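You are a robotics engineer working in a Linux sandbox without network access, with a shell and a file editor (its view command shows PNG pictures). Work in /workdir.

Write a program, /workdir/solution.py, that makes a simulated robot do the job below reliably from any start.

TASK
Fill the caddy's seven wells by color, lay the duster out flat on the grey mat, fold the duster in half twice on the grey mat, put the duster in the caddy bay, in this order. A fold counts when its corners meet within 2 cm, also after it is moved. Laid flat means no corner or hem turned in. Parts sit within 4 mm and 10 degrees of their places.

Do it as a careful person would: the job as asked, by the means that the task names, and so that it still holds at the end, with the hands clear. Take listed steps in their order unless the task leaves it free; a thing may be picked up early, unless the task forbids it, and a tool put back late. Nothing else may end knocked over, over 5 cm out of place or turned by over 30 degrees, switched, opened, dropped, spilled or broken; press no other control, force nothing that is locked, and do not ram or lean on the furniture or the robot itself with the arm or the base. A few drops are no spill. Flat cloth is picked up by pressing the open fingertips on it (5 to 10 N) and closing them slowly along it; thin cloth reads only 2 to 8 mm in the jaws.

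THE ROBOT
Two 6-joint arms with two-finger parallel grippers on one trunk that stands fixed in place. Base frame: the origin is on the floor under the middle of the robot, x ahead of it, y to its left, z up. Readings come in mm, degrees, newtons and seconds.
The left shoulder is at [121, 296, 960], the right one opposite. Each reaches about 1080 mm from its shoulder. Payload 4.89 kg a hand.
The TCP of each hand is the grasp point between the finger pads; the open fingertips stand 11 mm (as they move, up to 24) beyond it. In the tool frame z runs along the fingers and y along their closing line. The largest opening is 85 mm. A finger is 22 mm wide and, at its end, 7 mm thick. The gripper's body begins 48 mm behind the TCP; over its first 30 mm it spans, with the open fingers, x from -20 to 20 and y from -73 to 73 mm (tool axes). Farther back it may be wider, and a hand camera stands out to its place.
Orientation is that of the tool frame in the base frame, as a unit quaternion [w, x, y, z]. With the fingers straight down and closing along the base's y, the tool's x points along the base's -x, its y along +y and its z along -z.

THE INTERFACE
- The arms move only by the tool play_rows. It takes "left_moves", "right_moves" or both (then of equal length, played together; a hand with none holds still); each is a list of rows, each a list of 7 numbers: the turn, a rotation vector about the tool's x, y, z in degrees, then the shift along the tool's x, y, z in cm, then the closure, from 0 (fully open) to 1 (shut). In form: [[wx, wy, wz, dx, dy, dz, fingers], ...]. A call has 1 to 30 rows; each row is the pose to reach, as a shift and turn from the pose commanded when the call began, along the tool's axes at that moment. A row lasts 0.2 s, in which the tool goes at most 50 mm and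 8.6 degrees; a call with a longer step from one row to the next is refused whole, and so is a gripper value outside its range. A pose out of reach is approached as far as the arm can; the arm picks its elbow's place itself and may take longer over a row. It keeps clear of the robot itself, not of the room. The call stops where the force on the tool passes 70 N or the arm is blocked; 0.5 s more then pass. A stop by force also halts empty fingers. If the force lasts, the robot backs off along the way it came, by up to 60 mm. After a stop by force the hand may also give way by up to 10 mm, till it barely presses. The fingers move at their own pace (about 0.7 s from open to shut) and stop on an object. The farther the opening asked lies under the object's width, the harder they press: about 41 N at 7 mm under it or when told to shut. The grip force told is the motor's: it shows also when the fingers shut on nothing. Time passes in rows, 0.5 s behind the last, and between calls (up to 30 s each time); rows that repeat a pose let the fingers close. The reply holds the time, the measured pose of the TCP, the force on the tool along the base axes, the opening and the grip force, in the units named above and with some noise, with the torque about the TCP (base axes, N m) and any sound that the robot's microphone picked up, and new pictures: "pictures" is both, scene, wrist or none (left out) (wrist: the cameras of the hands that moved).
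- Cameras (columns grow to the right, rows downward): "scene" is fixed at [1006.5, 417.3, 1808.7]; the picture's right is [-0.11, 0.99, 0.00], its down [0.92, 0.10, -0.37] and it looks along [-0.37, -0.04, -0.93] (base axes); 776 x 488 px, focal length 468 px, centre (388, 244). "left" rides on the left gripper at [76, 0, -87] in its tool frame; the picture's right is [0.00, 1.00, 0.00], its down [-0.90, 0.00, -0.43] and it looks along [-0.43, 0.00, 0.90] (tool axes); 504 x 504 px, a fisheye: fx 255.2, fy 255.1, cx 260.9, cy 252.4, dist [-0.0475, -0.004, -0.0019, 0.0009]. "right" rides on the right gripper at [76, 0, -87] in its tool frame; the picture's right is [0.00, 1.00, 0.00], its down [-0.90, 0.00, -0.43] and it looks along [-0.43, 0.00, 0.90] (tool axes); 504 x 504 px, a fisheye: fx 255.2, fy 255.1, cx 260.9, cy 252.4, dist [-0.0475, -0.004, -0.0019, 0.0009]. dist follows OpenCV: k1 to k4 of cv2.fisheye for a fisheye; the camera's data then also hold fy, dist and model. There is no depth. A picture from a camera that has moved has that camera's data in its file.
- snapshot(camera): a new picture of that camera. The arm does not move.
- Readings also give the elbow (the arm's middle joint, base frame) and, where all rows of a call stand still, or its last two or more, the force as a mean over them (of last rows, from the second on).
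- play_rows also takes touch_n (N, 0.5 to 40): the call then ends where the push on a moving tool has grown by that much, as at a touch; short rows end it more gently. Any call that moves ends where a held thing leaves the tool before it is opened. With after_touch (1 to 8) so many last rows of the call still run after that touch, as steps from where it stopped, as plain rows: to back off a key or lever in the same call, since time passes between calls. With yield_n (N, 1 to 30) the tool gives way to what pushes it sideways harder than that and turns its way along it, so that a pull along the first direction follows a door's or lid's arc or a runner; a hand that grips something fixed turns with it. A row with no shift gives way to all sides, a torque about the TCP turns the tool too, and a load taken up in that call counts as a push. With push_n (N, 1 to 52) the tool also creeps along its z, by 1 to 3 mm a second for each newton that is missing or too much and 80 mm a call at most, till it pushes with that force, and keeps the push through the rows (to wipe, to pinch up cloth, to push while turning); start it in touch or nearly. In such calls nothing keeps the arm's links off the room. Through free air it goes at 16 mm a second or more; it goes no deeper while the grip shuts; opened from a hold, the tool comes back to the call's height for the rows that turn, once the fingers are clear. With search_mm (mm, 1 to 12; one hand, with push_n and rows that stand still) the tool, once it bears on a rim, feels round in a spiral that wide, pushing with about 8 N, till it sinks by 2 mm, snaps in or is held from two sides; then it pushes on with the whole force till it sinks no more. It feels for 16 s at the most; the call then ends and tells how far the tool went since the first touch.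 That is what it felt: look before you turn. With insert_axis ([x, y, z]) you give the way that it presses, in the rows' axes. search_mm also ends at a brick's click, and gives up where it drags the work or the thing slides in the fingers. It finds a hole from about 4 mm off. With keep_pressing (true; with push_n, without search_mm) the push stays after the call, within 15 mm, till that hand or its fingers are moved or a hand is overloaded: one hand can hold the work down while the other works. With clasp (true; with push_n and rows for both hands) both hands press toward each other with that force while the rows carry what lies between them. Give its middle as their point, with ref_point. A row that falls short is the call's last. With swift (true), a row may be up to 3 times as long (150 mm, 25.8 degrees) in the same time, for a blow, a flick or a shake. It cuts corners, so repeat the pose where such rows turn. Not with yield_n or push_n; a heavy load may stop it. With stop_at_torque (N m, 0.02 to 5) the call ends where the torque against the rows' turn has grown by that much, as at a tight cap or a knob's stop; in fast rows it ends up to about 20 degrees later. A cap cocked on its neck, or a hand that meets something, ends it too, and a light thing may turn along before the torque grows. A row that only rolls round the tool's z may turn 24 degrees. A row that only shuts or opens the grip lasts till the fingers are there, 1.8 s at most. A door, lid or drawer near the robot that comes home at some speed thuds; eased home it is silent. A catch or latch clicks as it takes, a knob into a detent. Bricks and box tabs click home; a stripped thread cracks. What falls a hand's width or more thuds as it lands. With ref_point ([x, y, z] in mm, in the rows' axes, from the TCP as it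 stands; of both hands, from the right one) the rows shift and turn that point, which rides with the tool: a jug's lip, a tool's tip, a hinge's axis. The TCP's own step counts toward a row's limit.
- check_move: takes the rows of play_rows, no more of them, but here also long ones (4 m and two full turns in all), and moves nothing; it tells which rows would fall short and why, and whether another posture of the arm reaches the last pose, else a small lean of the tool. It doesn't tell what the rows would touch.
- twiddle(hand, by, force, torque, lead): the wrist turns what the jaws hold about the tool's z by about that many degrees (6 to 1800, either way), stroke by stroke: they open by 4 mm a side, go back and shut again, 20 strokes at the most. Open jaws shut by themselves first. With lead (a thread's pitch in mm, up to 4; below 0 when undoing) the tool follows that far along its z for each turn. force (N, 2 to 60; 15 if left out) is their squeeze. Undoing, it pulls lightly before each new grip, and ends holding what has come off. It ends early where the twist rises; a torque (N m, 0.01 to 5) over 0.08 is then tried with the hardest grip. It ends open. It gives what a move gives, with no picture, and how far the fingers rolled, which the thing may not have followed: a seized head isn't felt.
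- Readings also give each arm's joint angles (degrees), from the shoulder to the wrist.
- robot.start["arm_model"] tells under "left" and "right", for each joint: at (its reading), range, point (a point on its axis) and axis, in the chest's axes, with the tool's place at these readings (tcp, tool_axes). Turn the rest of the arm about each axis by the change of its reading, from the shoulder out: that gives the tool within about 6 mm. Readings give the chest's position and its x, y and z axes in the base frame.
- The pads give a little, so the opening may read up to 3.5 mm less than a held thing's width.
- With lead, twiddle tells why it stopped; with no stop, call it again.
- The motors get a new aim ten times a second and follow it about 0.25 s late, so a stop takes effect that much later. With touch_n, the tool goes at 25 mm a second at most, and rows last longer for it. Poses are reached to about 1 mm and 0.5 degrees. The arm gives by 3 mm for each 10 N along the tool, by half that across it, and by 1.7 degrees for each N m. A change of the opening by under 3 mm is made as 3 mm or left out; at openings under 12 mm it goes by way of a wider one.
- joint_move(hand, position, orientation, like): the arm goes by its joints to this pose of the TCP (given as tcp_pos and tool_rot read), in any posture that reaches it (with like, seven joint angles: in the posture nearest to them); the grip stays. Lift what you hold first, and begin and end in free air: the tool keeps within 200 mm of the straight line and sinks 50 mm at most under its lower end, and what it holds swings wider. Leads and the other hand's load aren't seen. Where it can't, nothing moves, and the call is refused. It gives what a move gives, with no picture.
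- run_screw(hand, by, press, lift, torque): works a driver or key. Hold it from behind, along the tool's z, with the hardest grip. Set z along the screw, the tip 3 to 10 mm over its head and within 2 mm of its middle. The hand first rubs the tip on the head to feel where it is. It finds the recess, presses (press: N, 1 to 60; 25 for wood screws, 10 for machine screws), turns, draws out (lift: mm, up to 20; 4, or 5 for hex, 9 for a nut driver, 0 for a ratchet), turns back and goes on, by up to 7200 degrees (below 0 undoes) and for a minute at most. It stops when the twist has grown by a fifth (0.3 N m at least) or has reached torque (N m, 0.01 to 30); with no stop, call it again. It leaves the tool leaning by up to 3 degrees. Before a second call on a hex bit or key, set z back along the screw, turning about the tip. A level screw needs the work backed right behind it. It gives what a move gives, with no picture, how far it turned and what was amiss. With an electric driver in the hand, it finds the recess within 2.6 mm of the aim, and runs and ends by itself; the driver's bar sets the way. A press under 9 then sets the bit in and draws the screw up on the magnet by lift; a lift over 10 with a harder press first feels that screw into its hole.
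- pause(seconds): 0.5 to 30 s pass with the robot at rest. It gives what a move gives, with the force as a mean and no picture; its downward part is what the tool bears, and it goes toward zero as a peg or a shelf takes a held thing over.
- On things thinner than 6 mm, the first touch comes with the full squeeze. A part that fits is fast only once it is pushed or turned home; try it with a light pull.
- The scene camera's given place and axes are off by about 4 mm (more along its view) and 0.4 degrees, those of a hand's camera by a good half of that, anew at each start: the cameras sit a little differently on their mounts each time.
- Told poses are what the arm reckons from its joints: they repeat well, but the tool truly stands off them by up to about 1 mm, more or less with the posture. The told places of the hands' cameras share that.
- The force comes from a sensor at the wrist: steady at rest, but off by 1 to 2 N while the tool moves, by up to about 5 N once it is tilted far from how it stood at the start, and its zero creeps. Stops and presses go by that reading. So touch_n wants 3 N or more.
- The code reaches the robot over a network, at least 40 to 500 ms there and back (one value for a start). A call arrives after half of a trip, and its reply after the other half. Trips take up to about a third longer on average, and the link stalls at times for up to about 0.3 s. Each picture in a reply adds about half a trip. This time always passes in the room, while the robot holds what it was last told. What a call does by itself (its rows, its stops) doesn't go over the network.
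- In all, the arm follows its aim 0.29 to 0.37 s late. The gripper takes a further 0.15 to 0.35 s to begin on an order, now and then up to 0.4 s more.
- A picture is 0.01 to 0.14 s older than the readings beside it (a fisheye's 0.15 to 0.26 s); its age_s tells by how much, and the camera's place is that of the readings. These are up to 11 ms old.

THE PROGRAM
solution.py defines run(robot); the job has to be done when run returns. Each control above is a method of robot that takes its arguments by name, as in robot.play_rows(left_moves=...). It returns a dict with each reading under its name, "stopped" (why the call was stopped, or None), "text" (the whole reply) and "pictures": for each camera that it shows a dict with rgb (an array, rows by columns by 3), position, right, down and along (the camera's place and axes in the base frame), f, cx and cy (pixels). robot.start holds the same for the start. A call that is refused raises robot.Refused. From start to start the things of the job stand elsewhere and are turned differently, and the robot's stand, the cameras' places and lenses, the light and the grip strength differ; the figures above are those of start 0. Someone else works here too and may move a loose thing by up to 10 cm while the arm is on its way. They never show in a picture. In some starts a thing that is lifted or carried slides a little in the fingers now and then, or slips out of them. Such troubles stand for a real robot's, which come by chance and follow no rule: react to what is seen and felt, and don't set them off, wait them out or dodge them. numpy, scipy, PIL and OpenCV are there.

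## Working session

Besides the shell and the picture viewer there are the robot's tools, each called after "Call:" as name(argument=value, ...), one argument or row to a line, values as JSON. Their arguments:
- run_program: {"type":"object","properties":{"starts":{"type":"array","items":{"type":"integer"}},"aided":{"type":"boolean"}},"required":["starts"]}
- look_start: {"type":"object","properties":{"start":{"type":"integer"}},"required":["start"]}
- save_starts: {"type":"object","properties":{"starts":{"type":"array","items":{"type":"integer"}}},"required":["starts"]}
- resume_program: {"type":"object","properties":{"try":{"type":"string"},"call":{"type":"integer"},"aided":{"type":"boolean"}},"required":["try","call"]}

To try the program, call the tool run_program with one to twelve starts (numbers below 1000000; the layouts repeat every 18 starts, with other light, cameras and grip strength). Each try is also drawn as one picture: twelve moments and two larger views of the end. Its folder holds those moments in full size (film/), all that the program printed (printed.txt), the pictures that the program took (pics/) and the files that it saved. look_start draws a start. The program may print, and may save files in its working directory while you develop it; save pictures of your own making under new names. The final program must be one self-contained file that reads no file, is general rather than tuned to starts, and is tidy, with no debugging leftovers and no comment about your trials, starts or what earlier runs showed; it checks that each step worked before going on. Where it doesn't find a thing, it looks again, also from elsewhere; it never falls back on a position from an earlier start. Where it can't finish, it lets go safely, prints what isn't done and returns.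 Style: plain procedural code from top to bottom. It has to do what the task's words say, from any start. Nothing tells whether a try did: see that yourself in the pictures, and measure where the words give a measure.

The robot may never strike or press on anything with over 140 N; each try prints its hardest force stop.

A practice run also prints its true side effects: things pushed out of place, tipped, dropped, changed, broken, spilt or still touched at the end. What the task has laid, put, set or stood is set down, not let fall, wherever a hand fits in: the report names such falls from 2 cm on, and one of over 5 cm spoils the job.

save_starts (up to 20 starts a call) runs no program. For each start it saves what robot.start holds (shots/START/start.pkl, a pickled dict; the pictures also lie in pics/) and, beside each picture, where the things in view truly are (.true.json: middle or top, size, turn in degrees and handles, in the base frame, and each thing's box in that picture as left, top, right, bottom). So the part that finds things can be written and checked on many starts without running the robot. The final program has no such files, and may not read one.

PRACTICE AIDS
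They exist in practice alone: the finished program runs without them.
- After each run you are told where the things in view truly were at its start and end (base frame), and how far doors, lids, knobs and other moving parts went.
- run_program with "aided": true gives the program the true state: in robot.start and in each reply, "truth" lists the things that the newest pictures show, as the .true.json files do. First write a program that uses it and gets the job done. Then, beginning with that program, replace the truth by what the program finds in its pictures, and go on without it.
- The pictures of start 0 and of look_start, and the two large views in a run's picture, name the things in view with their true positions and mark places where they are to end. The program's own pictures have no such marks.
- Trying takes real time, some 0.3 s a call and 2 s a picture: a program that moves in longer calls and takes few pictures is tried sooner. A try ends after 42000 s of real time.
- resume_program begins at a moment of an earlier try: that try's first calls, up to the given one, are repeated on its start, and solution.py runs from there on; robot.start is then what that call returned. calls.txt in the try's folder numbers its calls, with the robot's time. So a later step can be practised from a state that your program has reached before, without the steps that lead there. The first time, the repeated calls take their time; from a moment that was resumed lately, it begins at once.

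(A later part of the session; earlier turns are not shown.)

```bash
cd /workdir/dev; sed -n 1,380p cloth.py
```

```text
# ---------------------------------------------------------------- seeing the duster

SIDE = 298.0                               # of the flat duster
EDGE = -260.0                              # of the bench, from the mat's middle
OVERHANG = 15.0                            # lets the fingers take the duster by its faces
PIN = 30.0                                 # from a fold to the finger that holds the cloth down beside it
NEAREST_PINCH = 385.0                      # to a shoulder: a folded arm doesn't press evenly


def yellowness(rgb):
    return np.nan_to_num((rgb[..., :2].min(-1) - rgb[..., 2]) / (rgb[..., :2].max(-1) + 20.0))


def disc(radius):
    return cv2.getStructuringElement(cv2.MORPH_ELLIPSE, (2 * radius + 1, 2 * radius + 1))


def duster_outline(pic, z=MAT_TOP + 2.0):
    """Points 1 mm apart round the largest strongly yellow patch of the bench, counter-clockwise; None if there is none."""
    grid = plan_grid((130.0, 10.0), (560.0, 330.0), 1.0)
    yellow = cv2.GaussianBlur(yellowness(colours(pic, grid, z)), (0, 0), 1.0)
    if np.sum(yellow > 0.36) < 1500:
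        return None
    level = np.percentile(yellow[yellow > 0.36], 75)
    core = cv2.morphologyEx(np.uint8(yellow > 0.66 * level), cv2.MORPH_OPEN, disc(2))
    mask = cv2.morphologyEx(cv2.dilate(core, disc(4)) & (yellow > 0.42 * level), cv2.MORPH_CLOSE, disc(2))
    rings = cv2.findContours(mask, cv2.RETR_EXTERNAL, cv2.CHAIN_APPROX_NONE)[0]
    if not rings:
        return None
    column, row = max(rings, key=cv2.contourArea)[::-1, 0].T
    ring = ndimage.gaussian_filter1d(grid[row, column], 1.5, axis=0, mode='wrap')
    run = np.cumsum(dist(ring, np.roll(ring, 1, 0)))
    return np.column_stack([np.interp(np.arange(run[-1]), run, c, period=run[-1]) for c in ring.T])


def share(ring):
    """How much of the flat duster an outline covers."""
    return cv2.contourArea(np.float32(ring)) / SIDE ** 2


def cross(a, b):
    return a[..., 0] * b[..., 1] - a[..., 1] * b[..., 0]


def stretch(ring, first, last):
    return np.roll(ring, -first, 0)[:(last - first) % len(ring) + 1]


def line_through(points):
    along, spot = cv2.fitLine(np.float32(points), cv2.DIST_HUBER, 1.0, 0.01, 0.01).reshape(2, 2).astype(float)
    return spot, along * np.sign(along @ (points[-1] - points[0]) + 1e-9)


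def meeting(a, b):
    return a[0] + a[1] * cross(b[0] - a[0], b[1]) / (cross(a[1], b[1]) + 1e-9)


def four_corners(ring):
    """Where the four sides of a roughly square-cornered outline meet, counter-clockwise."""
    marks = np.sort(cv2.convexHull(np.float32(ring[::4]), returnPoints=False)[:, 0]) * 4
    hull = ring[marks]
    spans = cross(hull[None, :, None] - hull[:, None, None], hull[None, None, :] - hull[:, None, None])
    i, j = np.unravel_index((spans.max(2) - spans.min(2)).argmax(), spans.shape[:2])
    marks = np.sort(marks[[i, spans[i, j].argmin(), j, spans[i, j].argmax()]])
    sides = [stretch(ring, a, b) for a, b in zip(marks, np.roll(marks, -1))]
    lines = [line_through(side[len(side) // 12:len(side) - len(side) // 12]) for side in sides]
    return np.array([meeting(lines[k - 1], lines[k]) for k in range(4)])


def side_lengths(ring):
    quad = four_corners(ring)
    return dist(quad, np.roll(quad, -1, 0))


def likely_corners(ring):
    """Points of an outline that may be corners of the cloth: how unlike one each is, its index, and the directions of its two hems."""
    onward, back = (np.roll(ring, -step, 0) - ring for step in (30, -30))
    angle = np.degrees(np.arctan2(cross(onward, back), np.sum(onward * back, 1))) % 360.0
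    found = []
    for k in np.flatnonzero((ndimage.minimum_filter1d(angle, 61, mode='wrap') == angle) & (angle < 135.0)):
        hems = stretch(ring, k + 10, k + 70), stretch(ring, k - 70, k - 10)[::-1]
        lines = [line_through(hem) for hem in hems]
        bent = sum(abs(cross(hem - spot, along)).max() for hem, (spot, along) in zip(hems, lines))
        skew = abs(wrap(bearing(lines[1][1]) - bearing(lines[0][1]) - 90.0))
        found.append((min(bent / 5.0, 2.0) + skew / 15.0 + min(dist(meeting(*lines), ring[k]) / 15.0, 1.5), k, lines[0][1], lines[1][1]))
    return found


def hem_at(pic, spot, outward, reach=30.0):
    """Where the yellow ends on a line through `spot`."""
    grid = plan_grid(spot, (reach, 8.0), 0.5, bearing(outward))
    profile = yellowness(colours(pic, grid, MAT_TOP + 1.0)).mean(0)
    return grid[16, np.convolve(profile, [-1, -1, -1, -1, 0, 1, 1, 1, 1], 'valid').argmax() + 4]


def survey():
    """The duster's outline with both hands drawn back."""
    for hand in HANDS + HANDS:
        park(hand)
    ring = duster_outline(snap('scene'))
    dbg_cloth('survey') #DBG
    for spot in [(0.0, -60.0), (300.0, -60.0), (0.0, 160.0), (300.0, 160.0)]:
        if ring is not None and share(ring) > 0.08:
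            return ring
        ring = duster_outline(without_hand(look_from(S['lead'], np.array(spot), 1090.0, 0.0)))
        park(S['lead'])
    raise Trouble('the duster is not to be seen')


def view_over(centre, yaw, height):
    """A picture from above, taken along `yaw`, which makes it truest across that line."""
    hand, aside = S['lead'], 0.2 * (height - TABLE)
    views = [(at(centre + side * aside * heading(a), height) - rot(a, 8.0) @ LENS, rot(a, 8.0))
             for side, rot in ((-1.0, reach_rot), (1.0, tool_rot)) for a in (yaw, yaw + 180.0)]
    views = [view for view in views if margin(hand, *view) > 0.0]
    if views:
        travel(hand, *views[0], 0.0)
    return without_hand(look(hand) if views else look_from(hand, centre, height, 0.0))


# ---------------------------------------------------------------- planning for one or both hands

def tip_pose(tip, R, opening=0.0):
    """The TCP's place with the fingertips over `tip` and their lowest edge at its height."""
    return tip - finger_length(opening) * R[:, 2] + 11.0 * abs(R[2, 0]) * UP


def arm_gap(poses):
    """The least gap between the two arms, taken as chains of balls."""
    chains = []
    for hand, (p, R) in poses.items():
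        base, elbow, fore, neck, wrist, _ = posture(hand, p, R)[2]
        side, flange = neck - fore, p - 110.0 * R[:, 2]
        links = [(base + side, elbow + side, 70.0), (elbow, fore, 50.0), (neck, wrist, 50.0), (wrist, flange, 50.0), (flange, p, 30.0), (flange, p + R @ LENS, 30.0)]
        chains.append(np.concatenate([np.linspace([*a, radius], [*b, radius], 12) for a, b, radius in links]))
    a, b = chains[0][:, None], chains[-1]
    return np.min(np.linalg.norm(a[..., :3] - b[:, :3], axis=2) - a[..., 3] - b[:, 3]) if len(chains) > 1 else np.inf


def reaching(hand, tip, R, opening=0.0):
    """TCP and rotation that bring the fingertips to `tip`, swung outward as far as the reach asks for, and that swing
    (degrees; infinite if none does). Near the bench both fingertips stay at one height."""
    height, outward = tip[2] - MAT_TOP, np.cross(at(tip - shoulder(hand), 0.0), UP)
    pivots = [R[:, 1] * np.sign(R[:, 1] @ outward + 1e-9)] * int(height < 20.0) + [outward] * int(height > 10.0)
    for axis, swing in itertools.product(pivots, range(0, 58, 3)):
        Q = turn(axis, swing) @ R
        if min(margin(hand, tip_pose(tip + rise * UP, Q), Q) for rise in (0.0, 70.0 * (height < 20.0))) > 6.0:
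            return tip_pose(tip, Q, opening), Q, swing
    return tip_pose(tip, R, opening), R, np.inf


def splayed(tip, yaw, other):
    """The tool's rotation along `yaw`, leaning away from the other hand's fingertips where they are close."""
    return tool_rot(yaw, np.clip((240.0 - dist(tip, other)) / 5.0, 0.0, 22.0) * np.sign(heading(yaw) @ (other - tip)[:2]))


def plan_ways(ways):
    """Fingertip places and rotations along each hand's way, a list of places and closing directions that begins with the pinch;
    None if the arms can't go there."""
    choices = []
    for (hand, way), other in zip(ways.items(), reversed(ways.values())):
        choices.append([])
        for side in (90.0, -90.0):
            track = [(tip, splayed(tip, closing + side, near)) for (tip, closing), (near, _) in zip(way, other)]
            poses = [reaching(hand, *stop) for stop in track]
            swings, rolls = np.array([(swing, posture(hand, p, R)[1]) for p, R, swing in poses]).T
            if swings.max() < np.inf and np.all(abs(np.diff(rolls)) < 150.0) and dist(way[0][0], shoulder(hand)) > NEAREST_PINCH:
                above = poses[0][0] + 70.0 * UP, poses[0][1]
                choices[-1].append((swings.max() + 2 * swings[0] + abs(rolls).max() / 10, track, [above] + [stop[:2] for stop in poses]))
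    for combination in sorted(itertools.product(*choices), key=lambda c: sum(choice[0] for choice in c)):
        if all(arm_gap(dict(zip(ways, poses))) > 12.0 for poses in zip(*[choice[2] for choice in combination])):
            return dict(zip(ways, [choice[1] for choice in combination]))
    return None


def bar_ways(grips, route):
    """Ways for two hands that hold the ends of a line of cloth. `grips` gives each hand's pinch as place and closing direction,
    `route` the line's middle, height, bearing from the left hand to the right, and length."""
    ways = {}
    for hand, sign in zip(HANDS, (-0.5, 0.5)):
        xy, closing = grips[hand]
        ways[hand] = [(at(xy, MAT_TOP), closing)]
        across = 90.0 * round(wrap(closing - route[0][2]) / 90.0)
        ways[hand] += [(at(middle + sign * length * heading(yaw), MAT_TOP + z), yaw + across) for middle, z, yaw, length in route]
    return ways


def swung(grips, height, start, yaw):
    """A route that lifts a line of cloth to this height and takes it, turning, to a new place."""
    line = grips['right'][0] - grips['left'][0]
    middle, length = (grips['right'][0] + grips['left'][0]) / 2, np.linalg.norm(line)
    turning = wrap(yaw - bearing(line))
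    steps = [(0.0, 60.0), (0.25, height), (0.5, height), (0.75, height), (1.0, height)]
    return [(middle + t * (start - middle), z, bearing(line) + t * turning, length) for t, z in steps]


# ---------------------------------------------------------------- handling cloth

def together(*legs, speed=150.0, **options):
    """Moves hands in step. Each leg gives, by hand, (place, rotation, opening) and the least number of rows."""
    now = {hand: (*pose(hand), S['opening'][hand]) for stops, _ in legs for hand in stops}
    tracks = {hand: [] for hand in now}
    for stops, rows in legs:
        for hand, old in now.items():
            now[hand] = p, R, _ = [a if b is None else b for a, b in zip(old, (*stops.get(hand, ()), None, None, None))]
            rows = max(rows, np.linalg.norm(p - old[0]) / (0.2 * speed), np.degrees(Rotation.from_matrix(old[1].T @ R).magnitude()) / 8.0)
        for hand in now:
            tracks[hand].append((*now[hand], np.ceil(rows)))
    return play({hand: sample(hand, track, speed) for hand, track in tracks.items()}, **options)


def shifted(hands, shift):
    return {hand: (pose(hand)[0] + shift,) for hand in hands}


def opened(hands, opening):
    return {hand: (None, None, opening) for hand in hands}


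def has_cloth(hands):
    return all(width(hand) > 0.8 for hand in hands)


def press(grips, opening, push=7.5, floor=MAT_TOP):
    """Sets the open fingertips on the cloth, at a place and with a rotation for each hand."""
    over = lambda z: {hand: (tip_pose(at(xy, floor + z), R, opening), R, opening) for hand, (xy, R) in grips.items()}
    together((over(22.0), 2), (over(7.0), 3))
    together((opened(grips, opening), 7), push_n=push)


def gather(hands, push=7.5):
    """Closes the pressed fingers slowly along the cloth and eases off."""
    if not together((opened(hands, 0.0), 9), ({}, 2), push_n=push) and 'force' not in (S['now']['stopped'] or ''):
        log('  GATHER CUT', S['now']['text'][:400].replace('\n', ' '), [S['now'][h + '_joint angles'] for h in hands]) #DBG
        together((opened(hands, 0.0), 1), ({}, 3), push_n=push)
    log('  gathered', [(round(force(hand)[2], 1), width(hand)) for hand in hands], S['now']['stopped'] or '') #DBG
    together((shifted(hands, 6.0 * UP), 2), ({}, 2))
    return has_cloth(hands)


def follow(tracks, first, last=None, speed=130.0):
    """Takes the held cloth along a part of the planned tracks, keeping each hand as far off its track as it is now.
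    Tells whether the cloth is still in the fingers."""
    off = {hand: track[first - 1][1].T @ at(fingertips(hand) - track[first - 1][0], 0.0) for hand, track in tracks.items()}
    legs = [({hand: reaching(hand, tip + at(R @ off[hand], 0.0), R)[:2] for hand, (tip, R) in zip(tracks, stops)}, 1) for stops in zip(*tracks.values())]
    arrived = together(*legs[first:last], speed=speed)
    if not arrived: log('LOST', [width(hand) for hand in HANDS]) #DBG
    return has_cloth(tracks) and (arrived or together(legs[first:last][-1], speed=speed) or has_cloth(tracks))


def fingertips(hand):
    p, R = pose(hand)
    return p + finger_length(S['opening'][hand]) * R[:, 2]


def rise_clear(hands):
    """Lifts the empty hands off the bench, drawing the right one aside where the arms would meet."""
    together((shifted(hands, 26.0 * UP), 3))
    (p, R), left = pose('right'), pose('left')
    if arm_gap({'left': left, 'right': (p + 70.0 * UP, R)}) < 25.0:
        aside = [p + at(120.0 * heading(yaw), 15.0) for yaw in range(0, 360, 30)]
        move('right', (max(aside, key=lambda q: min(arm_gap({'left': left, 'right': (q, R)}), 3.0 * margin('right', q, R))), R))
    together((shifted(hands, 35.0 * UP), 2))


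def let_go(hands, opening=30.0):
    """Lays down whatever still hangs from the hands, opens and rises."""
    laden = [hand for hand in hands if S['opening'][hand] == 0.0 and has_cloth([hand]) and fingertips(hand)[2] > MAT_TOP + 50.0]
    if len(laden) == 1:
        hand, tip = laden[0], fingertips(laden[0])
        park(HANDS[hand == 'left'])
        move(hand, reaching(hand, at([-90.0 if tip[0] > 40.0 else 170.0, -120.0], MAT_TOP + 20.0), pose(hand)[1])[:2], speed=130.0)
    elif laden:
        together((shifted(laden, (MAT_TOP + 25.0 - min(fingertips(hand)[2] for hand in laden)) * UP), 1), speed=130.0)
    hands = laden or hands
    together((opened(hands, opening), 3), ({}, 2))
    rise_clear(hands)


def iron(strokes):
    """Holds the cloth down with one fingertip while the other slides outward over it, turning out what is turned in.
    `strokes` gives, by hand, the place that is held, the outward direction and the tool's rotation."""
    spread = lambda opening, z: {hand: (tip_pose(at(held + opening / 2 * outward, z[hand]), R, opening), R, opening) for hand, (held, outward, R) in strokes.items()}
    together((spread(14.0, dict.fromkeys(strokes, MAT_TOP + 35.0)), 2))
    press({hand: (held + 7.0 * outward, R) for hand, (held, outward, R) in strokes.items()}, 14.0, 6.0)
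    level = {hand: fingertips(hand)[2] - 11.0 * abs(R[2, 0]) for hand, (_, _, R) in strokes.items()}
    together(*[(spread(opening, level), 1) for opening in np.linspace(18.0, 85.0, 17)], ({}, 2), push_n=6.0)
    log('  ironed', [(force(h).round().tolist(), width(h)) for h in strokes], S['now']['stopped'] or '') #DBG
    together((shifted(strokes, 8.0 * UP), 2), (shifted(strokes, 40.0 * UP), 1))


def level_spot(xy, R, opening, inward):
    """The nearest place inward where both fingertips stand on one side of the mat's edge."""
    for spot in xy + np.arange(0.0, 45.0, 3.0)[:, None] * inward:
        first, second = ((abs(spot + side * (opening / 2 + 3.0) * R[:2, 1]) < MAT_HALF).all() for side in (-1.0, 1.0))
        if first == second:
            return spot
    return xy


def arrive(poses):
    """Brings the hands to their poses one after the other; where the arms would meet on the way, in the other order."""
    for first in (S['lead'], *HANDS):
        order = sorted(poses, key=lambda hand: hand != first)
        if all(travel(hand, *poses[hand]) for hand in order):
            return True
        for hand in order[::-1] + order:
            park(hand)
    return False


def hover(tracks, opening):
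    """Brings the hands over the pinches that their tracks begin with."""
    rotation = {hand: reaching(hand, *track[0])[1] for hand, track in tracks.items()}
    return arrive({hand: (tip_pose(tracks[hand][0][0] + 70.0 * UP, R), R, opening) for hand, R in rotation.items()})


def pinch_corners(tracks, corners, opening):
    """Looks at each corner from close above, corrects the aim by what it sees, and pinches."""
    if not hover(tracks, 85.0):
        return False
    grips = {}
    for hand, (corner, inward) in corners.items():
        ring, R = duster_outline(look(hand)), reaching(hand, *tracks[hand][0])[1]
        near = [] if ring is None else ring[dist(ring, corner) < 28.0]
        if len(near) < 20:
            return False
        seen = near[np.argmin(near @ inward)]
        log('  corner', hand, corner, seen - corner) #DBG
        grips[hand] = level_spot(tracks[hand][0][0][:2] + seen - corner, R, opening, inward), R
    press(grips, opening)
    return gather(list(grips))


# ---------------------------------------------------------------- laying the duster flat

def room_to_pinch(xy):
    """Whether the open fingers find the bench here, clear of the caddy."""
    return not over_caddy(xy, 45.0) and xy[1] > EDGE + 22.0


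def tip_grips(ring, toward):
    """Pinches at the likely corners of an outline, those farthest along `toward` first: the corner with its inward direction,
    and the pinch's place with its closing direction."""
    grips = []
    for _, k, onward, back in sorted(likely_corners(ring), key=lambda c: c[0] - ring[c[1]] @ toward):
        for hem, across in itertools.permutations(sorted((onward, back), key=lambda along: -along @ toward)):
            grips.append(((ring[k], unit(onward + back)), (ring[k] + 31.0 * hem + 13.0 * across, bearing(hem))))
    return [grip for grip in grips if room_to_pinch(grip[1][0])]


def drag_by_corner(grips, goal, ahead, stops):
    """Takes the duster by the first corner in reach and draws it along `ahead` to the goal.
    `stops` are places on the way, as their distances before the goal and their heights."""
    hand = S['lead']
    for (held, (xy, closing)), turning in itertools.product(grips, (1.0, 0.5, 0.0)):
        trailing = closing + turning * wrap(bearing(-ahead) - bearing(held[1]))
        way = [(at(xy, MAT_TOP), closing), (at(xy + 25.0 * ahead, MAT_TOP + 60.0), closing)]
        way += [(at(goal - short * ahead, MAT_TOP + z), trailing) for short, z in (*stops, (30.0, 65.0), (-5.0, 35.0), (0.0, 18.0))]
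        tracks = plan_ways({hand: way})
        if tracks:
            log('drag', held[0], round(closing), stops[0]) #DBG
            if pinch_corners(tracks, {hand: held}, 45.0):
                follow(tracks, 1)
            let_go([hand], 45.0)
            return


def drag_onto_mat(ring):
    """Draws the duster low across the mat by one corner, which opens it out behind."""
    goal = np.array([-140.0, -10.0])
    ahead = unit(goal - ring.mean(0))
    drag_by_corner(tip_grips(ring, ahead / 40.0), goal, ahead, [(0.65 * dist(ring, goal).min(), 70.0)])


def lift_from_bay():
    """Takes the duster back to the mat by whatever lies in the middle of the bay."""
    hand, bay = S['lead'], on_caddy(BAY)
```

```bash
cd /workdir/dev; sed -n 380,728p cloth.py
```

```text
    hand, bay = S['lead'], on_caddy(BAY)
    stops = (bay, 6.0), (bay, 60.0), (bay - [60.0, 0.0], 300.0), ((160.0, -60.0), 300.0), ((-20.0, -60.0), 110.0), ((-120.0, -60.0), 20.0)
    tracks = plan_ways({hand: [(at(xy, MAT_TOP + z), 0.0) for xy, z in stops]})
    log('# lift', bool(tracks)) #DBG
    if tracks and hover(tracks, 60.0):
        press({hand: (bay, reaching(hand, *tracks[hand][0])[1])}, 60.0, floor=WELL_FLOOR + 4.0)
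        if gather([hand]):
            follow(tracks, 1)
        let_go([hand], 45.0)


def lay_frame():
    """The bearing from the left hand to the right at which both reach well, and the place for the flat duster."""
    return (-80.0, np.array([14.0, -30.0])) if S['oblique'] else (0.0, np.array([0.0, -42.0]))


def plan_lay(grips, side, span, reach, height):
    """Tracks that hang the duster between the hands, stretch it to `span` and lay it down on the mat to one side,
    with the hands ending `reach` beyond the mat's middle; and the way that it is drawn."""
    yaw, centre = lay_frame()
    ahead = heading(yaw + 90.0 * side)
    end = centre + reach * ahead
    route = swung(grips, height, end - (height - 20.0) * ahead, yaw)
    stops = (height - 20.0, height), (height - 45.0, height - 50.0), (80.0, 80.0), (10.0, 25.0), (0.0, 12.0)
    route += [(end - back * ahead, z, route[-1][2], span) for back, z in stops]
    return all(room_to_pinch(xy) for xy, _ in grips.values()) and plan_ways(bar_ways(grips, route)), ahead


def hang_and_lay(tracks, held, opening):
    """Pinches two corners, hangs the duster taut between them and lays it down; tells whether it is still held."""
    if not (pinch_corners(tracks, held, opening) and follow(tracks, 1, 6)):
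        return False
    together(({hand: reaching(hand, *track[6])[:2] for hand, track in tracks.items()}, 8), touch_n=6.0)
    log('  taut', dist(fingertips('left'), fingertips('right')).round(), width('left'), width('right')) #DBG
    return has_cloth(HANDS) and follow(tracks, 7)


def open_out(ring):
    """Opens a bunched duster. Hung from any point, its lowest one is a corner; hung from that, the opposite corner is lowest.
    Stretched between those two, it falls into a triangle, whose short sides are hems."""
    ahead, toward = heading(-15.0), heading(-15.0) / 100.0
    for _ in range(3):
        drag_by_corner(tip_grips(ring, toward), np.array([255.0, -130.0]), ahead, [(360.0, 250.0), (380.0, 425.0), (365.0, 370.0)])
        ring, toward = survey(), -ahead / 10.0
        log('# rope', round(np.ptp(ring @ ahead))) #DBG
        if np.ptp(ring @ ahead) > 335.0:
            break
    for ends in itertools.product(tip_grips(ring, -ahead / 10.0)[:4], tip_grips(ring, ahead / 10.0)[:4]):
        held, grips = ({hand: end[k] for hand, end in zip(HANDS, ends)} for k in (0, 1))
        tracks, _ = plan_lay(grips, -1, 375.0, 85.0, 240.0)
        if tracks:
            log('# stretch') #DBG
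            hang_and_lay(tracks, held, 45.0)
            let_go(HANDS, 45.0)
            break
    ring = survey()
    lay_by_hem(ring, likely_corners(ring))


def lay_hem_down(tracks, ahead):
    """Lets the held hem go, tips it forward and irons it out at both corners."""
    ends, S['ironed'] = {hand: fingertips(hand)[:2] for hand in HANDS}, ahead
    together(({hand: (pose(hand)[0] + at(18.0 * ahead, -5.0), None, 40.0) for hand in HANDS}, 5),
             (shifted(HANDS, at(28.0 * ahead, -5.0)), 3), (shifted(HANDS, at(28.0 * ahead, 35.0)), 2))
    rotation = {hand: reaching(hand, at(ends[hand] + 20.0 * ahead, MAT_TOP), tracks[hand][-1][1])[1] for hand in HANDS}
    for back in (55.0, 25.0):
        iron({hand: (ends[hand] - back * ahead, ahead, rotation[hand]) for hand in HANDS})
    rise_clear(HANDS)
    for hand in HANDS:
        park(hand, 35.0 * (S['oblique'] and hand == 'left'))


def hem_flaw(ring, a, b):
    """How unlike one whole hem the outline is between two corners. A short one must have a notch, where a pleat ends."""
    chord, hem = ring[b[1]] - ring[a[1]], stretch(ring, a[1], b[1])
    slack, aside = SIDE - np.linalg.norm(chord), cross(hem - hem[0], unit(chord))
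    hull = cv2.convexHull(np.float32([*hem, hem.mean(0) + 200.0 * heading(bearing(chord) + 90.0)]))
    notch = max(cv2.pointPolygonTest(hull, tuple(point), True) for point in hem[::3])
    return a[0] + b[0] + max(slack / np.interp(notch, [4.0, 9.0], [20.0, 100.0]), -slack / 4.0 - 2.0) + aside.max() / 20.0 + 9.0 * (slack > 175.0)


def hem_grip(corner, along, other):
    """Place and closing direction of a pinch across the hem that leaves a corner by `along`; at a narrow corner it is farther along."""
    inward = heading(bearing(along) + 90.0 * np.sign(cross(along, other)))
    narrow = np.clip((other @ along - 0.35) / 0.35, 0.0, 1.0)
    return corner + (16.0 + 30.0 * narrow) * along + (30.0 - 9.0 * narrow) * inward, bearing(inward)


def lay_by_hem(ring, corners, worst=14.0):
    """Hangs the duster from the two likeliest ends of a hem and lays it on the mat; False if no such hem is in reach.
    Where it can be, it is flipped: drawn over itself, so that the held hem comes to lie on top and can be ironed out."""
    hems = [(hem_flaw(ring, a, b), a, b) for a, b in itertools.permutations(corners, 2)]
    unflipped = 2.5 if share(ring) < 0.75 else worst
    choices = [(flaw + unflipped * (not flipped), a, b, flipped) for flaw, a, b in hems if flaw < worst for flipped in (True, False)]
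    for _, a, b, flipped in sorted(choices, key=lambda choice: choice[0]):
        order = 1 if (ring[b[1]] - ring[a[1]]) @ heading(lay_frame()[0]) > 0.0 else -1
        ends = dict(zip(HANDS, [(ring[a[1]], a[2], a[3]), (ring[b[1]], b[3], b[2])][::order]))
        tracks, ahead = plan_lay({hand: hem_grip(*end) for hand, end in ends.items()}, order if flipped else -order, SIDE - 36.0, SIDE / 2 - 55.0, 290.0)
        if tracks:
            log('lay', round(_, 1), ring[a[1]].round(), ring[b[1]].round(), ahead.round(), flipped) #DBG
            if hang_and_lay(tracks, {hand: (corner, unit(along + other)) for hand, (corner, along, other) in ends.items()}, 40.0) and flipped:
                lay_hem_down(tracks, ahead)
            else:
                let_go(HANDS, 45.0)
            return True
    return False


def on_mat(ring):
    return bool((abs(ring) < MAT_HALF + 3.0).all())


def corner_lack(ring):
    """The corners that an outline's sides make, and how far it stays from each."""
    quad = four_corners(ring)
    return quad, np.array([dist(ring, corner).min() for corner in quad])


def lies_flat(ring, slack):
    if share(ring) < 0.88:
        return False
    quad, lack = corner_lack(ring)
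    sides = side_lengths(ring)
    dent = max(cv2.pointPolygonTest(np.float32(quad), tuple(point), True) for point in ring[::5])
    log('flat?', round(share(ring), 3), sides.round(), np.round(lack, 1), round(dent, 1)) #DBG
    return share(ring) > 0.985 - slack / 250.0 and max(SIDE - 5.0 - sides.min(), lack.max(), dent) < slack and on_mat(ring)


def lay_flat():
    """Drags, hangs and irons the duster till it lies flat on the mat; tells its outline. Each pinch leaves a mark in the cloth,
    which is allowed for. The longer it gets no flatter, the more freely the corners are chosen."""
    chance, widest, stalls, slack = np.random.default_rng(int(S['now']['clock'])), 0.0, 0, 10.0
    S['ironed'] = np.zeros(2)
    for _ in range(V.get('tries', 14)):
        ring = survey()
        if lies_flat(ring, slack):
            ring = measured(ring, MAT_TOP + 2.0)
            if share(ring) > 0.88 and plan_fold(crease_line(ring)):
                return ring
            ring = survey()
        slack = min(slack + 2.5 * (share(ring) > 0.92), 20.0)
        stalls = 0 if share(ring) > widest + 0.03 else stalls + 1
        widest = max(widest, share(ring))
        corners = [(flaw + min(stalls, 2) * chance.random(), *rest) for flaw, *rest in likely_corners(ring)]
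        if cv2.pointPolygonTest(np.float32(ring), tuple(on_caddy(BAY)), True) > 20.0:
            lift_from_bay()
        elif ring[:, 0].mean() > MAT_HALF[0]:
            drag_onto_mat(ring)
        elif share(ring) < (0.7 if stalls % 4 == 3 else 0.33) or not lay_by_hem(ring, corners, 14.0 if share(ring) > 0.42 else 7.0):
            open_out(ring)
            widest = 0.0
    raise Trouble('the duster does not lie flat')


# ---------------------------------------------------------------- the first fold

def midline(ring, yaw):
    """The middles of the two opposite sides of an outline that lie along `yaw`, in that order."""
    quad = four_corners(ring)
    middles = (quad + np.roll(quad, -1, 0)) / 2
    k = np.argmin(middles @ heading(yaw))
    return middles[k], middles[k - 2]


def measured(ring, z):
    """The duster's outline after a close look along its midline; where that doesn't agree with `ring`, as it now lies."""
    near, far = midline(ring, 90.0)
    close = duster_outline(view_over((near + far) / 2, bearing(far - near), 1100.0), z)
    if close is not None: log('close', round(share(close), 3), side_lengths(close).round(1), four_corners(close).round().astype(int).tolist()) #DBG
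    return close if close is not None and abs(share(close) - share(ring)) < 0.08 else survey()


def crease_line(ring):
    """The ends of the cloth's own midline. Ironing leaves a low ridge, so the ironed half looks narrower than it is."""
    near, far = midline(ring, 90.0)
    across = heading(bearing(far - near) - 90.0)
    slack = SIDE - 1.0 - 2.0 * np.mean([dist(end, (near + far) / 2) for end in midline(ring, bearing(across))])
    return np.array([near, far]) + np.clip(slack / 2, 0.0, 5.0) * round(S['ironed'] @ across) * across


def plan_fold(line):
    """Tracks that lift the duster by this line, trail its halves to the right and lay it down with one end over the bench's edge."""
    along, end = unit(line[1] - line[0]), np.array([188.0 if S['oblique'] else 110.0, EDGE - OVERHANG + dist(*line) / 2])
    for inside, far in itertools.product((25.0, 40.0, 55.0), sorted(HANDS, key=lambda hand: hand != S['lead'])):
        grips = {hand: (line[1] - inside * along if hand == far else line[0] + inside * along, bearing(along) + 90.0) for hand in HANDS}
        stops = V['stops']
        route = swung(grips, 165.0, end + [-stops[0][0] - 5.0, stops[0][1]], -90.0 if far == 'left' else 90.0)
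        route += [(end + [-back, inward], z, *route[-1][2:]) for back, inward, z in stops]
        tracks = plan_ways(bar_ways(grips, route))
        if tracks:
            log('  plan', inside, far) #DBG
            return tracks
    return None


def fold_once(ring):
    """Doubles the flat duster by hanging it from its midline."""
    line = crease_line(ring)
    log('fold 1', *line, 'mid', *midline(ring, 90.0), 'ironed', S['ironed'].round(1)); dbg_cloth('flat') #DBG
    tracks = plan_fold(line)
    for hand in HANDS:
        park(hand)
    if hover(tracks, 43.0):
        press({hand: (track[0][0], reaching(hand, *track[0])[1]) for hand, track in tracks.items()}, 43.0)
        if gather(HANDS):
            follow(tracks, 1)
        let_go(HANDS)


def lies_folded(ring, long_side, slack):
    """Whether an outline is that of the duster folded with its layers on one another: a layer that is off sticks out."""
    if abs(share(ring) * 2.0 * SIDE / long_side - 1.0) > 0.2:
        return False
    quad, lack = corner_lack(ring)
    excess = np.sort(side_lengths(ring)) - [SIDE / 2, SIDE / 2, long_side, long_side]
    dent = max(abs(cv2.pointPolygonTest(np.float32(quad), tuple(point), True)) for point in ring[::5])
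    log('folded?', round(share(ring), 3), excess.round(1), lack.round(1), round(dent, 1)) #DBG
    return max(excess.max() - 4.0, -excess.min() - 8.0, lack.max(), dent + 2.0) < slack


# ---------------------------------------------------------------- the second fold

def face_rot(hand, tilt=45.0):
    """Fingers slanting down toward the bench, one above the other; wrist and camera keep away from the other hand."""
    return turn([1.0, 0.0, 0.0], tilt) @ tool_rot(0.0 if hand == 'left' else 180.0, 7.0)


def jaw_pose(tip, R, opening=0.0):
    """TCP, rotation and opening with the end of the lower finger's pad at `tip`."""
    return np.asarray(tip, float) + opening / 2 * np.sign(R[1, 1]) * R[:, 1] - finger_length(opening) * R[:, 2], R, opening


def face_leg(xs, ys, z, tilt):
    """A leg that brings the shut fingertips of both hands to these places, slanting as much more as the reach asks for."""
    stops = {}
    for hand, x, y in zip(HANDS, xs, np.broadcast_to(ys, 2)):
        slants = [jaw_pose([x, y, MAT_TOP + z], face_rot(hand, slant)) for slant in np.arange(tilt, 61.0, 3.0)]
        stops[hand] = next((stop for stop in slants if margin(hand, *stop[:2]) > 6.0), slants[-1])
    return stops, 1


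def edge_poses(xs, out, z, opening):
    """Poses with the lower fingertips at these places along the bench's edge, so far out from it and so high over it."""
    return {hand: jaw_pose([x, EDGE - out, TABLE + z], face_rot(hand), opening) for hand, x in zip(HANDS, xs)}


def take_overhang(xs):
    """Brings a finger of each hand up under the cloth that juts over the bench's edge and closes the other one on it."""
    stop = lambda *place: edge_poses(xs, *place)
    together((stop(40.0, -36.0, 85.0), 2), (stop(3.5, -36.0, 85.0), 4), ({}, 1))
    together((stop(3.5, -14.0, 85.0), 3), (stop(3.5, 5.0, 85.0), 3), ({}, 1), *[(stop(3.5, 5.0, w), 1) for w in np.linspace(76.0, 0.0, 10)], ({}, 3))
    log('  faces', [width(hand) for hand in HANDS]) #DBG
    return has_cloth(HANDS)


def slip_out():
    """Lifts the upper fingers off the cloth and draws the lower ones out from under it."""
    held = {hand: (fingertips(hand), pose(hand)[1]) for hand in HANDS}
    stop = lambda back, up: {hand: jaw_pose(tip + [0.0, -back, up], R, 16.0) for hand, (tip, R) in held.items()}
    together((stop(0.0, 0.0), 3), ({}, 2), (stop(24.0, 3.0), 5), (stop(50.0, 80.0), 2))


def trailing_corner(hand, x):
    """The near corner, on this hand's side, of the cloth that trails from the hands."""
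    pic, outward = snap(hand), heading(180.0 if hand == 'left' else 0.0)
    end = hem_at(pic, np.array([x, -193.0]), heading(-90.0), 45.0)
    side = hem_at(pic, end + 15.0 * outward + [0.0, 18.0], outward, 35.0)
    return np.array([side[0], hem_at(pic, np.array([side[0], end[1]]) - 14.0 * outward, heading(-90.0), 15.0)[1]])


def fold_again(ring):
    """Takes the doubled duster by its jutting end, wipes it over the bench's edge onto the mat and brings that end back onto the other."""
    band = ring[abs(ring[:, 1] - EDGE - 8.0) < 8.0]
    if len(band) < 20 or abs(np.ptp(band[:, 0]) - SIDE / 2) > 25.0:
        return
    sides = np.array([band[:, 0].min(), band[:, 0].max()])
    xs = sides + [16.0, -16.0]
    overhangs = 1.25 * (EDGE - np.array([ring[abs(ring[:, 0] - x) < 10.0, 1].min() for x in xs]))
    log('# over', overhangs.round()) #DBG
    park(S['lead'])
    if not (abs(overhangs - 17.0).max() < 12.0 and arrive(edge_poses(xs, 40.0, 70.0, 85.0))):
        return
    if take_overhang(xs):
        dbg_cloth('gripped', 'left') #DBG
        far = ring[abs(ring[:, 0] - xs[0] - 14.0) < 10.0, 1].max()
        pic = snap('scene')
        held = SIDE + EDGE - 6.0 - np.array([hem_at(pic, np.array([x, far]), heading(90.0), 25.0)[1] for x in xs + [14.0, -14.0]])
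        log('# held', held.round(1)); dbg_cloth('far') #DBG
        held = np.clip(held.mean(), 12.0, 30.0)
        aside = min(0.0, MAT_HALF[0] - 18.0 - sides[1])
        way = [(EDGE - 30.0, 290.0, 15.0), (EDGE - 42.0, 290.0, 15.0), (EDGE - 38.0, 170.0, 15.0), (EDGE - 38.0, 170.0, 15.0), (-180.0, 100.0, 15.0), (-50.0, 100.0, 21.0), (32.0, 108.0, 27.0)]
        together(face_leg(xs, EDGE - 5.0, 40.0, 45.0), *[face_leg(xs + aside, *stop) for stop in way], ({}, 2), speed=140.0)
        together(face_leg(xs + aside, -108.0, 80.0, 15.0), ({}, 3), speed=100.0)
        corners = np.array([trailing_corner(hand, x) for hand, x in zip(HANDS, xs + aside)])
        log('  trailing', corners.round(1).tolist()); dbg_cloth('back') #DBG
        xs, ys = xs + np.mean(corners[:, 0] - sides) - 5.0, corners[:, 1] + held + 2.0 - V['bias']
        together(face_leg(xs, ys + 15.0, 25.0, 40.0), face_leg(xs, ys, 11.0, 45.0), ({}, 2), speed=80.0)
        dbg_cloth('laid', 'left') #DBG
    slip_out()


# ---------------------------------------------------------------- stowing


def scoop(hand, pin, outward, R):
    """Holds the folded duster down with one fingertip while the other, sliding on the mat, turns the fold up against it."""
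    def stop(opening, z):
        Q = turn(np.cross(UP, at(outward, 0.0)), np.degrees(4.0 / (max(opening, 12.0) + 7.0))) @ R
        return tip_pose(at(pin, z), Q, opening) + opening / 2 * np.sign(Q[:2, 1] @ outward) * Q[:, 1], Q, opening

    span, push = PIN + 17.0, 17.0
    travel(hand, *stop(span, MAT_TOP + 70.0))
    move(hand, stop(span, MAT_TOP + 26.0), (*stop(span, MAT_TOP + 9.0), 3))
    move(hand, (None, None, None, 8), push_n=push)
    z = pose(hand)[0][2] - stop(span, 0.0)[0][2]
    log('  pressed', round(z - MAT_TOP, 1), force(hand).round(1)) #DBG
    move(hand, *[stop(opening, z) for opening in np.arange(span - 3.5, 11.0, -3.5)], stop(0.0, z), (None, None, None, 4), push_n=push)
    log('  scooped', width(hand), force(hand).round(1), S['now']['stopped'] or '') #DBG
    move(hand, (pose(hand)[0] + 9.0 * UP, None, None, 2), (None, None, None, 2))
    dbg_cloth('scooped', hand) #DBG
    return 1.5 < width(hand) < 14.0


def stow(ring):
    """Takes the folded duster by the middle of its last fold and draws it over the wall into the bay."""
    hand, (loose, fold) = S['lead'], midline(ring, 90.0)
    closing, yaw = bearing(fold - loose), (S['caddy'][1] + 45.0) % 90.0 - 45.0
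    outward = heading(closing)
    pin = fold - PIN * outward
    lift = (0.0, 0.0), (-5.0, 45.0), (20.0, 120.0), (50.0, 165.0)
    lay = (-300.0, 160.0), (-170.0, 96.0), (-10.0, 96.0), (46.0, 50.0), (58.0, 22.0), (56.0, 12.0)
    way = [(at(pin - back * outward, MAT_TOP + z), closing) for back, z in lift]
    way += [(at(on_caddy(BAY) + step * heading(yaw), WELL_FLOOR + z), yaw) for step, z in lay]
    tracks = plan_ways({hand: way}) if room_to_pinch(fold) else None
    log('stow', bool(tracks)); dbg_cloth('packet') #DBG
    if tracks:
        if scoop(hand, pin, outward, reaching(hand, *tracks[hand][0])[1]):
            follow(tracks, 1, 4, speed=100.0)
            dbg_cloth('hanging', hand) #DBG
            follow(tracks, 4, speed=100.0)
            dbg_cloth('down', hand) #DBG
        let_go([hand], 24.0)


def in_bay():
    """The duster's outline if it lies inside the bay, else None."""
    ring = duster_outline(view_over(on_caddy(BAY), 90.0, 965.0), WELL_FLOOR + 6.0)
    if ring is not None: log('# bay', side_lengths(ring).round(), ((ring - on_caddy(BAY)) @ axes(S['caddy'][1]).T).min(0), ((ring - on_caddy(BAY)) @ axes(S['caddy'][1]).T).max(0)) #DBG
    return ring if ring is not None and abs((ring - on_caddy(BAY)) @ axes(S['caddy'][1]).T).max() < BAY_HALF + 10.0 else None
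```

```bash
cd /workdir/dev; cat kin.py see.py; cat e18.py
```

```text
def read_arms(start):
    """Link lengths of both arms, from the arm model."""
    arms = {}
    for hand, model in start['arm_model'].items():
        pts = np.array(model['point']) + start['chest position']
        n = np.array(model['axis'][1])
        flat = lambda v: np.linalg.norm(v - (v @ n) * n)
        along = np.array(model['axis'][5])
        tool_z = np.array(model['axis'][6])
        wrist = pts[5] + ((pts[6] - pts[5]) @ along) * along
        arms[hand] = dict(base=pts[0], side=(wrist - pts[0]) @ n, upper=flat(pts[3] - pts[1]), fore=flat(pts[4] - pts[3]),
                          neck=flat(wrist - pts[4]), hand=abs((np.array(model['tcp']) + start['chest position'] - wrist) @ tool_z))
    return arms


def posture(hand, p, R):
    """Spare reach (mm), roll of the last joint (degrees) and the arm's joints as points, elbow up."""
    arm = S['arms'][hand]
    base = to_bench(arm['base'])
    wrist = p - arm['hand'] * R[:, 2]
    d = wrist - base
    phi = np.arctan2(d[1], d[0]) - np.arcsin(np.clip(arm['side'] / np.hypot(d[0], d[1]), -1, 1))
    out, n = np.array([np.cos(phi), np.sin(phi), 0.0]), np.array([-np.sin(phi), np.cos(phi), 0.0])
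    u = unit(np.cross(R[:, 2], n))
    e = wrist - arm['neck'] * u - base
    r, h = e @ out, e[2]
    span = np.hypot(r, h)
    a, b = arm['upper'], arm['fore']
    rise = np.arctan2(h, r) + np.arccos(np.clip((a * a + span * span - b * b) / (2 * a * span), -1, 1))
    elbow = base + a * (np.cos(rise) * out + np.sin(rise) * UP)
    roll = np.degrees(np.arctan2(R[:, 1] @ -u, R[:, 0] @ -u))
    return a + b - span, roll, [base, elbow, base + r * out + h * UP, wrist - arm['neck'] * u, wrist, p]


def travel(hand, p, R, opening=None, speed=240.0):
    """To a pose through free air, round the arm's own shoulder, rolling the way that the last joint allows."""
    p0, R0 = pose(hand)
    r0, r1 = posture(hand, p0, R0)[1], posture(hand, p, R)[1]
    outward = lambda q, z: at(q - S['arms'][hand]['hand'] * z - shoulder(hand), 0.0)
    nearest = min(380.0, *(np.linalg.norm(outward(q, Q[:, 2])) for q, Q in ((p0, R0), (p, R))))
    n = int(max(abs(r1 - r0) / 24.0, dist(p, p0) / 144.0)) + 1
    stops = []
    for t in np.arange(1, n) / n:
        q, z = p0 + t * (p - p0), unit(R0[:, 2] + t * (R[:, 2] - R0[:, 2]))
        q += max(nearest - np.linalg.norm(outward(q, z)), 0.0) * unit(outward(q, z))
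        y = unit(np.cross(z, [1.0, 0.0, 0.0]))
        Q = np.column_stack([np.cross(y, z), y, z])
        stops.append((q, Q @ turn(UP, posture(hand, q, Q)[1] - r0 - t * (r1 - r0)), opening))
    return move(hand, *stops, (p, R, opening), speed=speed)


def margin(hand, p, R):
    """How far (mm) a pose stays from the arm's limits and from the walls."""
    spare, roll, joints = posture(hand, p, R)
    arm = np.array(joints[1:5])[:, :2] + ARM_RADIUS
    bulk = (p + HAND_BULK @ R.T)[:, :2] + 22.0
    return min(spare - 6.0, 2.0 * (169.0 - abs(roll)), np.min(WALLS - arm), np.min(WALLS - bulk))


def shoulder(hand):
    return to_bench(S['arms'][hand]['base'])


def park(hand, wider=0.0):
    """Draws a hand back from the bench, out of the other's way and of the scene camera's view."""
    yaw = wider + (130.0 if hand == 'left' else 90.0)
    p = at(shoulder(hand)[:2] + 420.0 * heading(yaw), 1050.0)
    if np.linalg.norm(pose(hand)[0] - p) > 20.0:
        travel(hand, p, tool_rot(yaw))


def look(hand):
    move(hand, (None, None, None, 1))
    return snap(hand)


def look_from(hand, spot, height, opening=None):
    """A picture of the hand's camera from about this place, the camera above the fingers."""
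    ahead = bearing(spot[:2] - shoulder(hand)[:2])
    side = 1.0 if posture(hand, *pose(hand))[1] > -90.0 else -1.0
    options = []
    for short in (0.0, 60.0, 120.0, 200.0):
        for tilt in (12.0, 24.0):
            for yaw in ahead + np.arange(-90.0, 91.0, 10.0):
                R = reach_rot(yaw, tilt)
                p = at(spot[:2] - (0.25 * (height - TABLE) + short) * heading(yaw), height) - R @ LENS
                roll = posture(hand, p, R)[1]
                if margin(hand, p, R) > 0:
                    options.append((short + tilt + abs(yaw - ahead) / 3 + 40 * (roll * side < 0), p, R))
    if not options:
        raise Trouble('a place on the bench is out of sight')
    travel(hand, *min(options, key=lambda o: o[0])[1:], opening)
    return look(hand)


def project(pic, points):
    """Pixels of points given in the base frame."""
    d = np.asarray(points, float) - pic['position']
    x, y, z = d @ pic['right'], d @ pic['down'], d @ pic['along']
    if pic.get('model') == 'fisheye':
        r = np.hypot(x, y) + 1e-9
        t = np.arctan2(r, z)
        k = np.polyval([*pic['dist'][::-1], 1.0], t * t) * t / r
        k = np.where(t < 1.08, k, 1e3)
    else:
        k = 1.0 / np.maximum(z, 1e-3)
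    return np.stack([pic['cx'] + pic['f'] * k * x, pic['cy'] + pic.get('fy', pic['f']) * k * y], -1)


def colours(pic, xy, z):
    """What the picture shows at a grid of places at height z; NaN out of view."""
    uv = project(pic, np.dstack([xy, np.broadcast_to(z, xy.shape[:2])])).astype(np.float32)
    return cv2.remap(pic['rgb'].astype(np.float32), uv[..., 0], uv[..., 1], cv2.INTER_LINEAR, borderValue=(np.nan,) * 3)


def tone(rgb):
    return np.log(rgb + 25.0)


def fit_ring(pic, centre, z, radius, slack=3.0):
    """Centre, radius and edge share of the round edge nearest to a guess."""
    centre = np.array(centre[:2], float)
    rays = heading(np.arange(0, 360, 5.0)).T
    for reach in (slack, 1.5):
        radii = radius + np.arange(-reach - 0.5, reach + 0.6, 0.125)
        patch = np.nan_to_num(np.sqrt(colours(pic, centre + rays[:, None] * radii[None, :, None], z)))
        edge = np.linalg.norm(patch[:, 8:] - patch[:, :-8], axis=2)
        edge = cv2.GaussianBlur(edge, (7, 1), 1.5)
        found, strength = radii[4:-4][edge.argmax(1)], edge.max(1)
        A = np.column_stack([rays, np.ones(len(rays))])
        trust = np.minimum(strength / 1.0, 1.0)
        fit = np.array([0.0, 0.0, np.median(found)])
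        for scale in (reach, 1.0, 0.5, 0.3, 0.3, 0.3):
            w = trust / (1 + ((A @ fit - found) / scale) ** 2) + 1e-6
            fit = np.linalg.lstsq(A * w[:, None], found * w, rcond=None)[0]
        centre, radius = centre + fit[:2], fit[2]
    return centre, radius, float(np.mean((abs(A @ fit - found) < 0.6) & (strength > 0.25)))


def plan_grid(centre, half, step, yaw=0.0):
    """Places of a top view's pixels: columns along the frame's x, rows along its y."""
    xs, ys = (np.arange(-round(h / step), round(h / step) + 1) * step for h in half)
    return np.asarray(centre[:2], float) + np.dstack(np.meshgrid(xs, ys)) @ axes(yaw)


def contrast(image, blur):
    """Light and dark against the surroundings, from -1 to 1; 0 out of view."""
    grey = tone(image.mean(2))
    seen = np.isfinite(grey).astype(np.float32)
    grey = np.nan_to_num(grey)
    around = cv2.GaussianBlur(grey, (0, 0), blur) / (cv2.GaussianBlur(seen, (0, 0), blur) + 1e-6)
    return (np.tanh((grey - around) / 0.15) * seen).astype(np.float32)


def best_match(field, grid, pattern, yaws):
    """Score, place and turn at which a pattern fits a top view best."""
    side = int(np.hypot(*pattern.shape)) // 2
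    middle = (np.array(pattern.shape[::-1]) - 1) / 2
    best = (-1.0, None, None)
    for yaw in yaws:
        A = axes(yaw).T
        turned = cv2.warpAffine(pattern, np.column_stack([A, side - A @ middle]), (2 * side + 1, 2 * side + 1))
        score = cv2.filter2D(field, -1, turned, borderType=cv2.BORDER_CONSTANT) / np.sum(pattern ** 2)
        spot = np.unravel_index(score.argmax(), score.shape)
        best = max(best, (float(score[spot]), grid[spot], float(yaw)), key=lambda b: b[0])
    return best


def mat_edges(pic, centre, yaw, slack):
    """Points on the mat's outline near a guess of it, with the outward direction there."""
    along = np.linspace(-0.9, 0.9, 30)
    sides = np.array([[1.0, 0.0], [0.0, 1.0], [-1.0, 0.0], [0.0, -1.0]])
    spots = np.concatenate([(side + along[:, None] * side[::-1]) * MAT_HALF for side in sides]) @ axes(yaw) + centre
    outward = np.repeat(sides, len(along), axis=0)
    steps = np.arange(-slack - 3, slack + 3.1, 0.5)
    strip = colours(pic, spots[:, None] + (outward @ axes(yaw))[:, None] * steps[None, :, None], MAT_TOP).mean(2)
    rise = cv2.GaussianBlur(np.nan_to_num(strip[:, 12:] - strip[:, :-12]), (9, 1), 2.0)
    good = (rise.max(1) > 25) & np.isfinite(strip).all(1)
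    return (spots + outward @ axes(yaw) * steps[6:-6][rise.argmax(1)][:, None])[good], outward[good]


def fit_mat(pic, centre, yaw):
    """The mat's middle and turn from its outline, and the share of the outline that fits."""
    for slack in (14.0, 6.0):
        points, outward = mat_edges(pic, centre, yaw, slack)
        if len(points) < 20:
            return centre, yaw, 0.0
        miss = lambda v: np.sum((points - v[:2]) @ axes(v[2]).T * outward, 1) - abs(outward) @ MAT_HALF * v[3]
        fit = least_squares(miss, [*centre, yaw, 1.0], loss='cauchy', f_scale=1.5).x
        centre, yaw = fit[:2], fit[2]
    return centre, yaw, np.sum(abs(miss(fit)) < 2.5) / 120


def find_mat(pic):
    grid = plan_grid((750.0, 150.0), (600.0, 800.0), 6.0)
    drawn = np.where((abs(plan_grid((0, 0), MAT_HALF + 36, 6.0)) < MAT_HALF).all(2), 60.0, 160.0)
    _, centre, yaw = best_match(contrast(colours(pic, grid, MAT_TOP), 3.0), grid, contrast(drawn[..., None], 3.0), np.arange(0, 180, 3))
    return fit_mat(pic, centre, yaw if heading(yaw + 90.0) @ centre > 0 else yaw - 180.0)


def without_hand(pic):
    """A hand camera's picture with the rows that show the fingers blanked."""
    rgb = pic['rgb'].astype(np.float32)
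    rgb[int(pic['cy']) + 14:] = np.nan
    return {**pic, 'rgb': rgb}


def true_up(hand, pic):
    """Corrects the hand camera's sideways place by the seam between the shut fingers."""
    p, R = pose(hand)
    across, along = np.meshgrid(np.arange(-12.0, 12.0, 0.1), np.arange(-2.0, 16.0))
    points = p + np.dstack([np.full_like(across, 11.0), across, along]) @ R.T
    profile = ndimage.gaussian_filter1d(tone(colours(pic, points[..., :2], points[..., 2])).mean((0, 2)), 3.0)
    dip = np.minimum(profile[:-50], profile[50:]) - profile[25:-25]
    if dip.max() > 0.12:
        S['lens_shift'][hand][0] -= across[0, 25 + dip.argmax()]
    log('true_up', hand, dip.max().round(2), S['lens_shift']) #DBG


def colour_gap(a, b, shade=0.4):
    """Difference of two tones, in which light and shade count by this share only."""
    d = a - b
    return np.linalg.norm(d - (1.0 - shade) * d.mean(-1, keepdims=True), axis=-1)

def scoop2(hand, pin, outward, R, path, push=17.0, pics=()):
    def stop(opening, drop, back, z):
        Q = turn(np.cross(UP, at(outward, 0.0)), np.degrees(drop / (max(opening, 12.0) + 7.0))) @ R
        return tip_pose(at(pin - back * outward, z), Q, opening) + opening / 2 * np.sign(Q[:2, 1] @ outward) * Q[:, 1], Q, opening
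    travel(hand, *stop(*path[0], MAT_TOP + 70.0))
    move(hand, stop(*path[0], MAT_TOP + 26.0), (*stop(*path[0], MAT_TOP + 9.0), 3))
    move(hand, (None, None, None, 8), push_n=push)
    z = pose(hand)[0][2] - stop(*path[0], 0.0)[0][2]
    log('  pressed', round(z - MAT_TOP, 1), force(hand).round(1))
    cuts=[1,*pics,len(path)]
    for a,b in zip(cuts,cuts[1:]):
        move(hand, *[stop(*p, z) for p in path[a:b]], (None, None, None, 4 if b==len(path) else 2), push_n=push)
        if b<len(path): snap(hand); log('   at',width(hand),force(hand).round(1))
    log('  scooped', width(hand), force(hand).round(1), S['now']['stopped'] or '')
    move(hand, (pose(hand)[0] + 9.0 * UP, None, None, 2), (None, None, None, 2))
    dbg_cloth('scooped', hand)
    return width(hand)

def mkpath(P,drops=lambda o:4.0,backs=lambda o:0.0):
    os=list(np.arange(P+17.0,11.0,-3.5))+[0.0]
    return [(o,drops(o),backs(o)) for o in os]

def run(robot):
    V.update(@V@)
    dbg_begin(robot,V['s']); hand=S['lead']
    ring=duster_outline(without_hand(placed(robot.start['pictures'][hand])),MAT_TOP+6.)
    log('##',V)
    loose,fold=midline(ring,90.); closing=bearing(fold-loose); outward=heading(closing)
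    for P,kind in V['tries']:
        pin=fold-P*outward
        lift=(0.0, 0.0), (-5.0, 45.0), (20.0, 120.0), (50.0, 165.0)
        lay=(-300.0, 160.0), (-170.0, 96.0), (-10.0, 96.0), (46.0, 50.0), (58.0, 22.0), (56.0, 12.0)
        way=[(at(pin - back * outward, MAT_TOP + z), closing) for back, z in lift]
        way+=[(at(on_caddy(BAY) + step * heading(0.), WELL_FLOOR + z), 0.) for step, z in lay]
        tracks=plan_ways({hand: way})
        path={'base':mkpath(P),
              'lift':mkpath(P,lambda o:np.interp(o,[12,P-14,P-7,P-1],[2,-4,-4,4])),
              'roll':mkpath(P,backs=lambda o:np.interp(o,[P+3,P+17],[8,0])),
              'flat':mkpath(P,lambda o:2.5),
              'steep':mkpath(P,lambda o:np.interp(o,[12,P],[8,4.5]))}[kind]
        w=scoop2(hand,pin,outward,reaching(hand,*tracks[hand][0])[1],path,V.get('push',17.),V.get('pics',()))
        if 2.2<w<7:
            if V.get('stow'):
                follow(tracks, 1, 4, speed=100.0); dbg_cloth('hanging', hand)
                follow(tracks, 4, speed=100.0); let_go([hand],24.); in_bay(); dbg_cloth('stowed')
            break
        let_go([hand],P+10.); dbg_cloth('released',hand)
```

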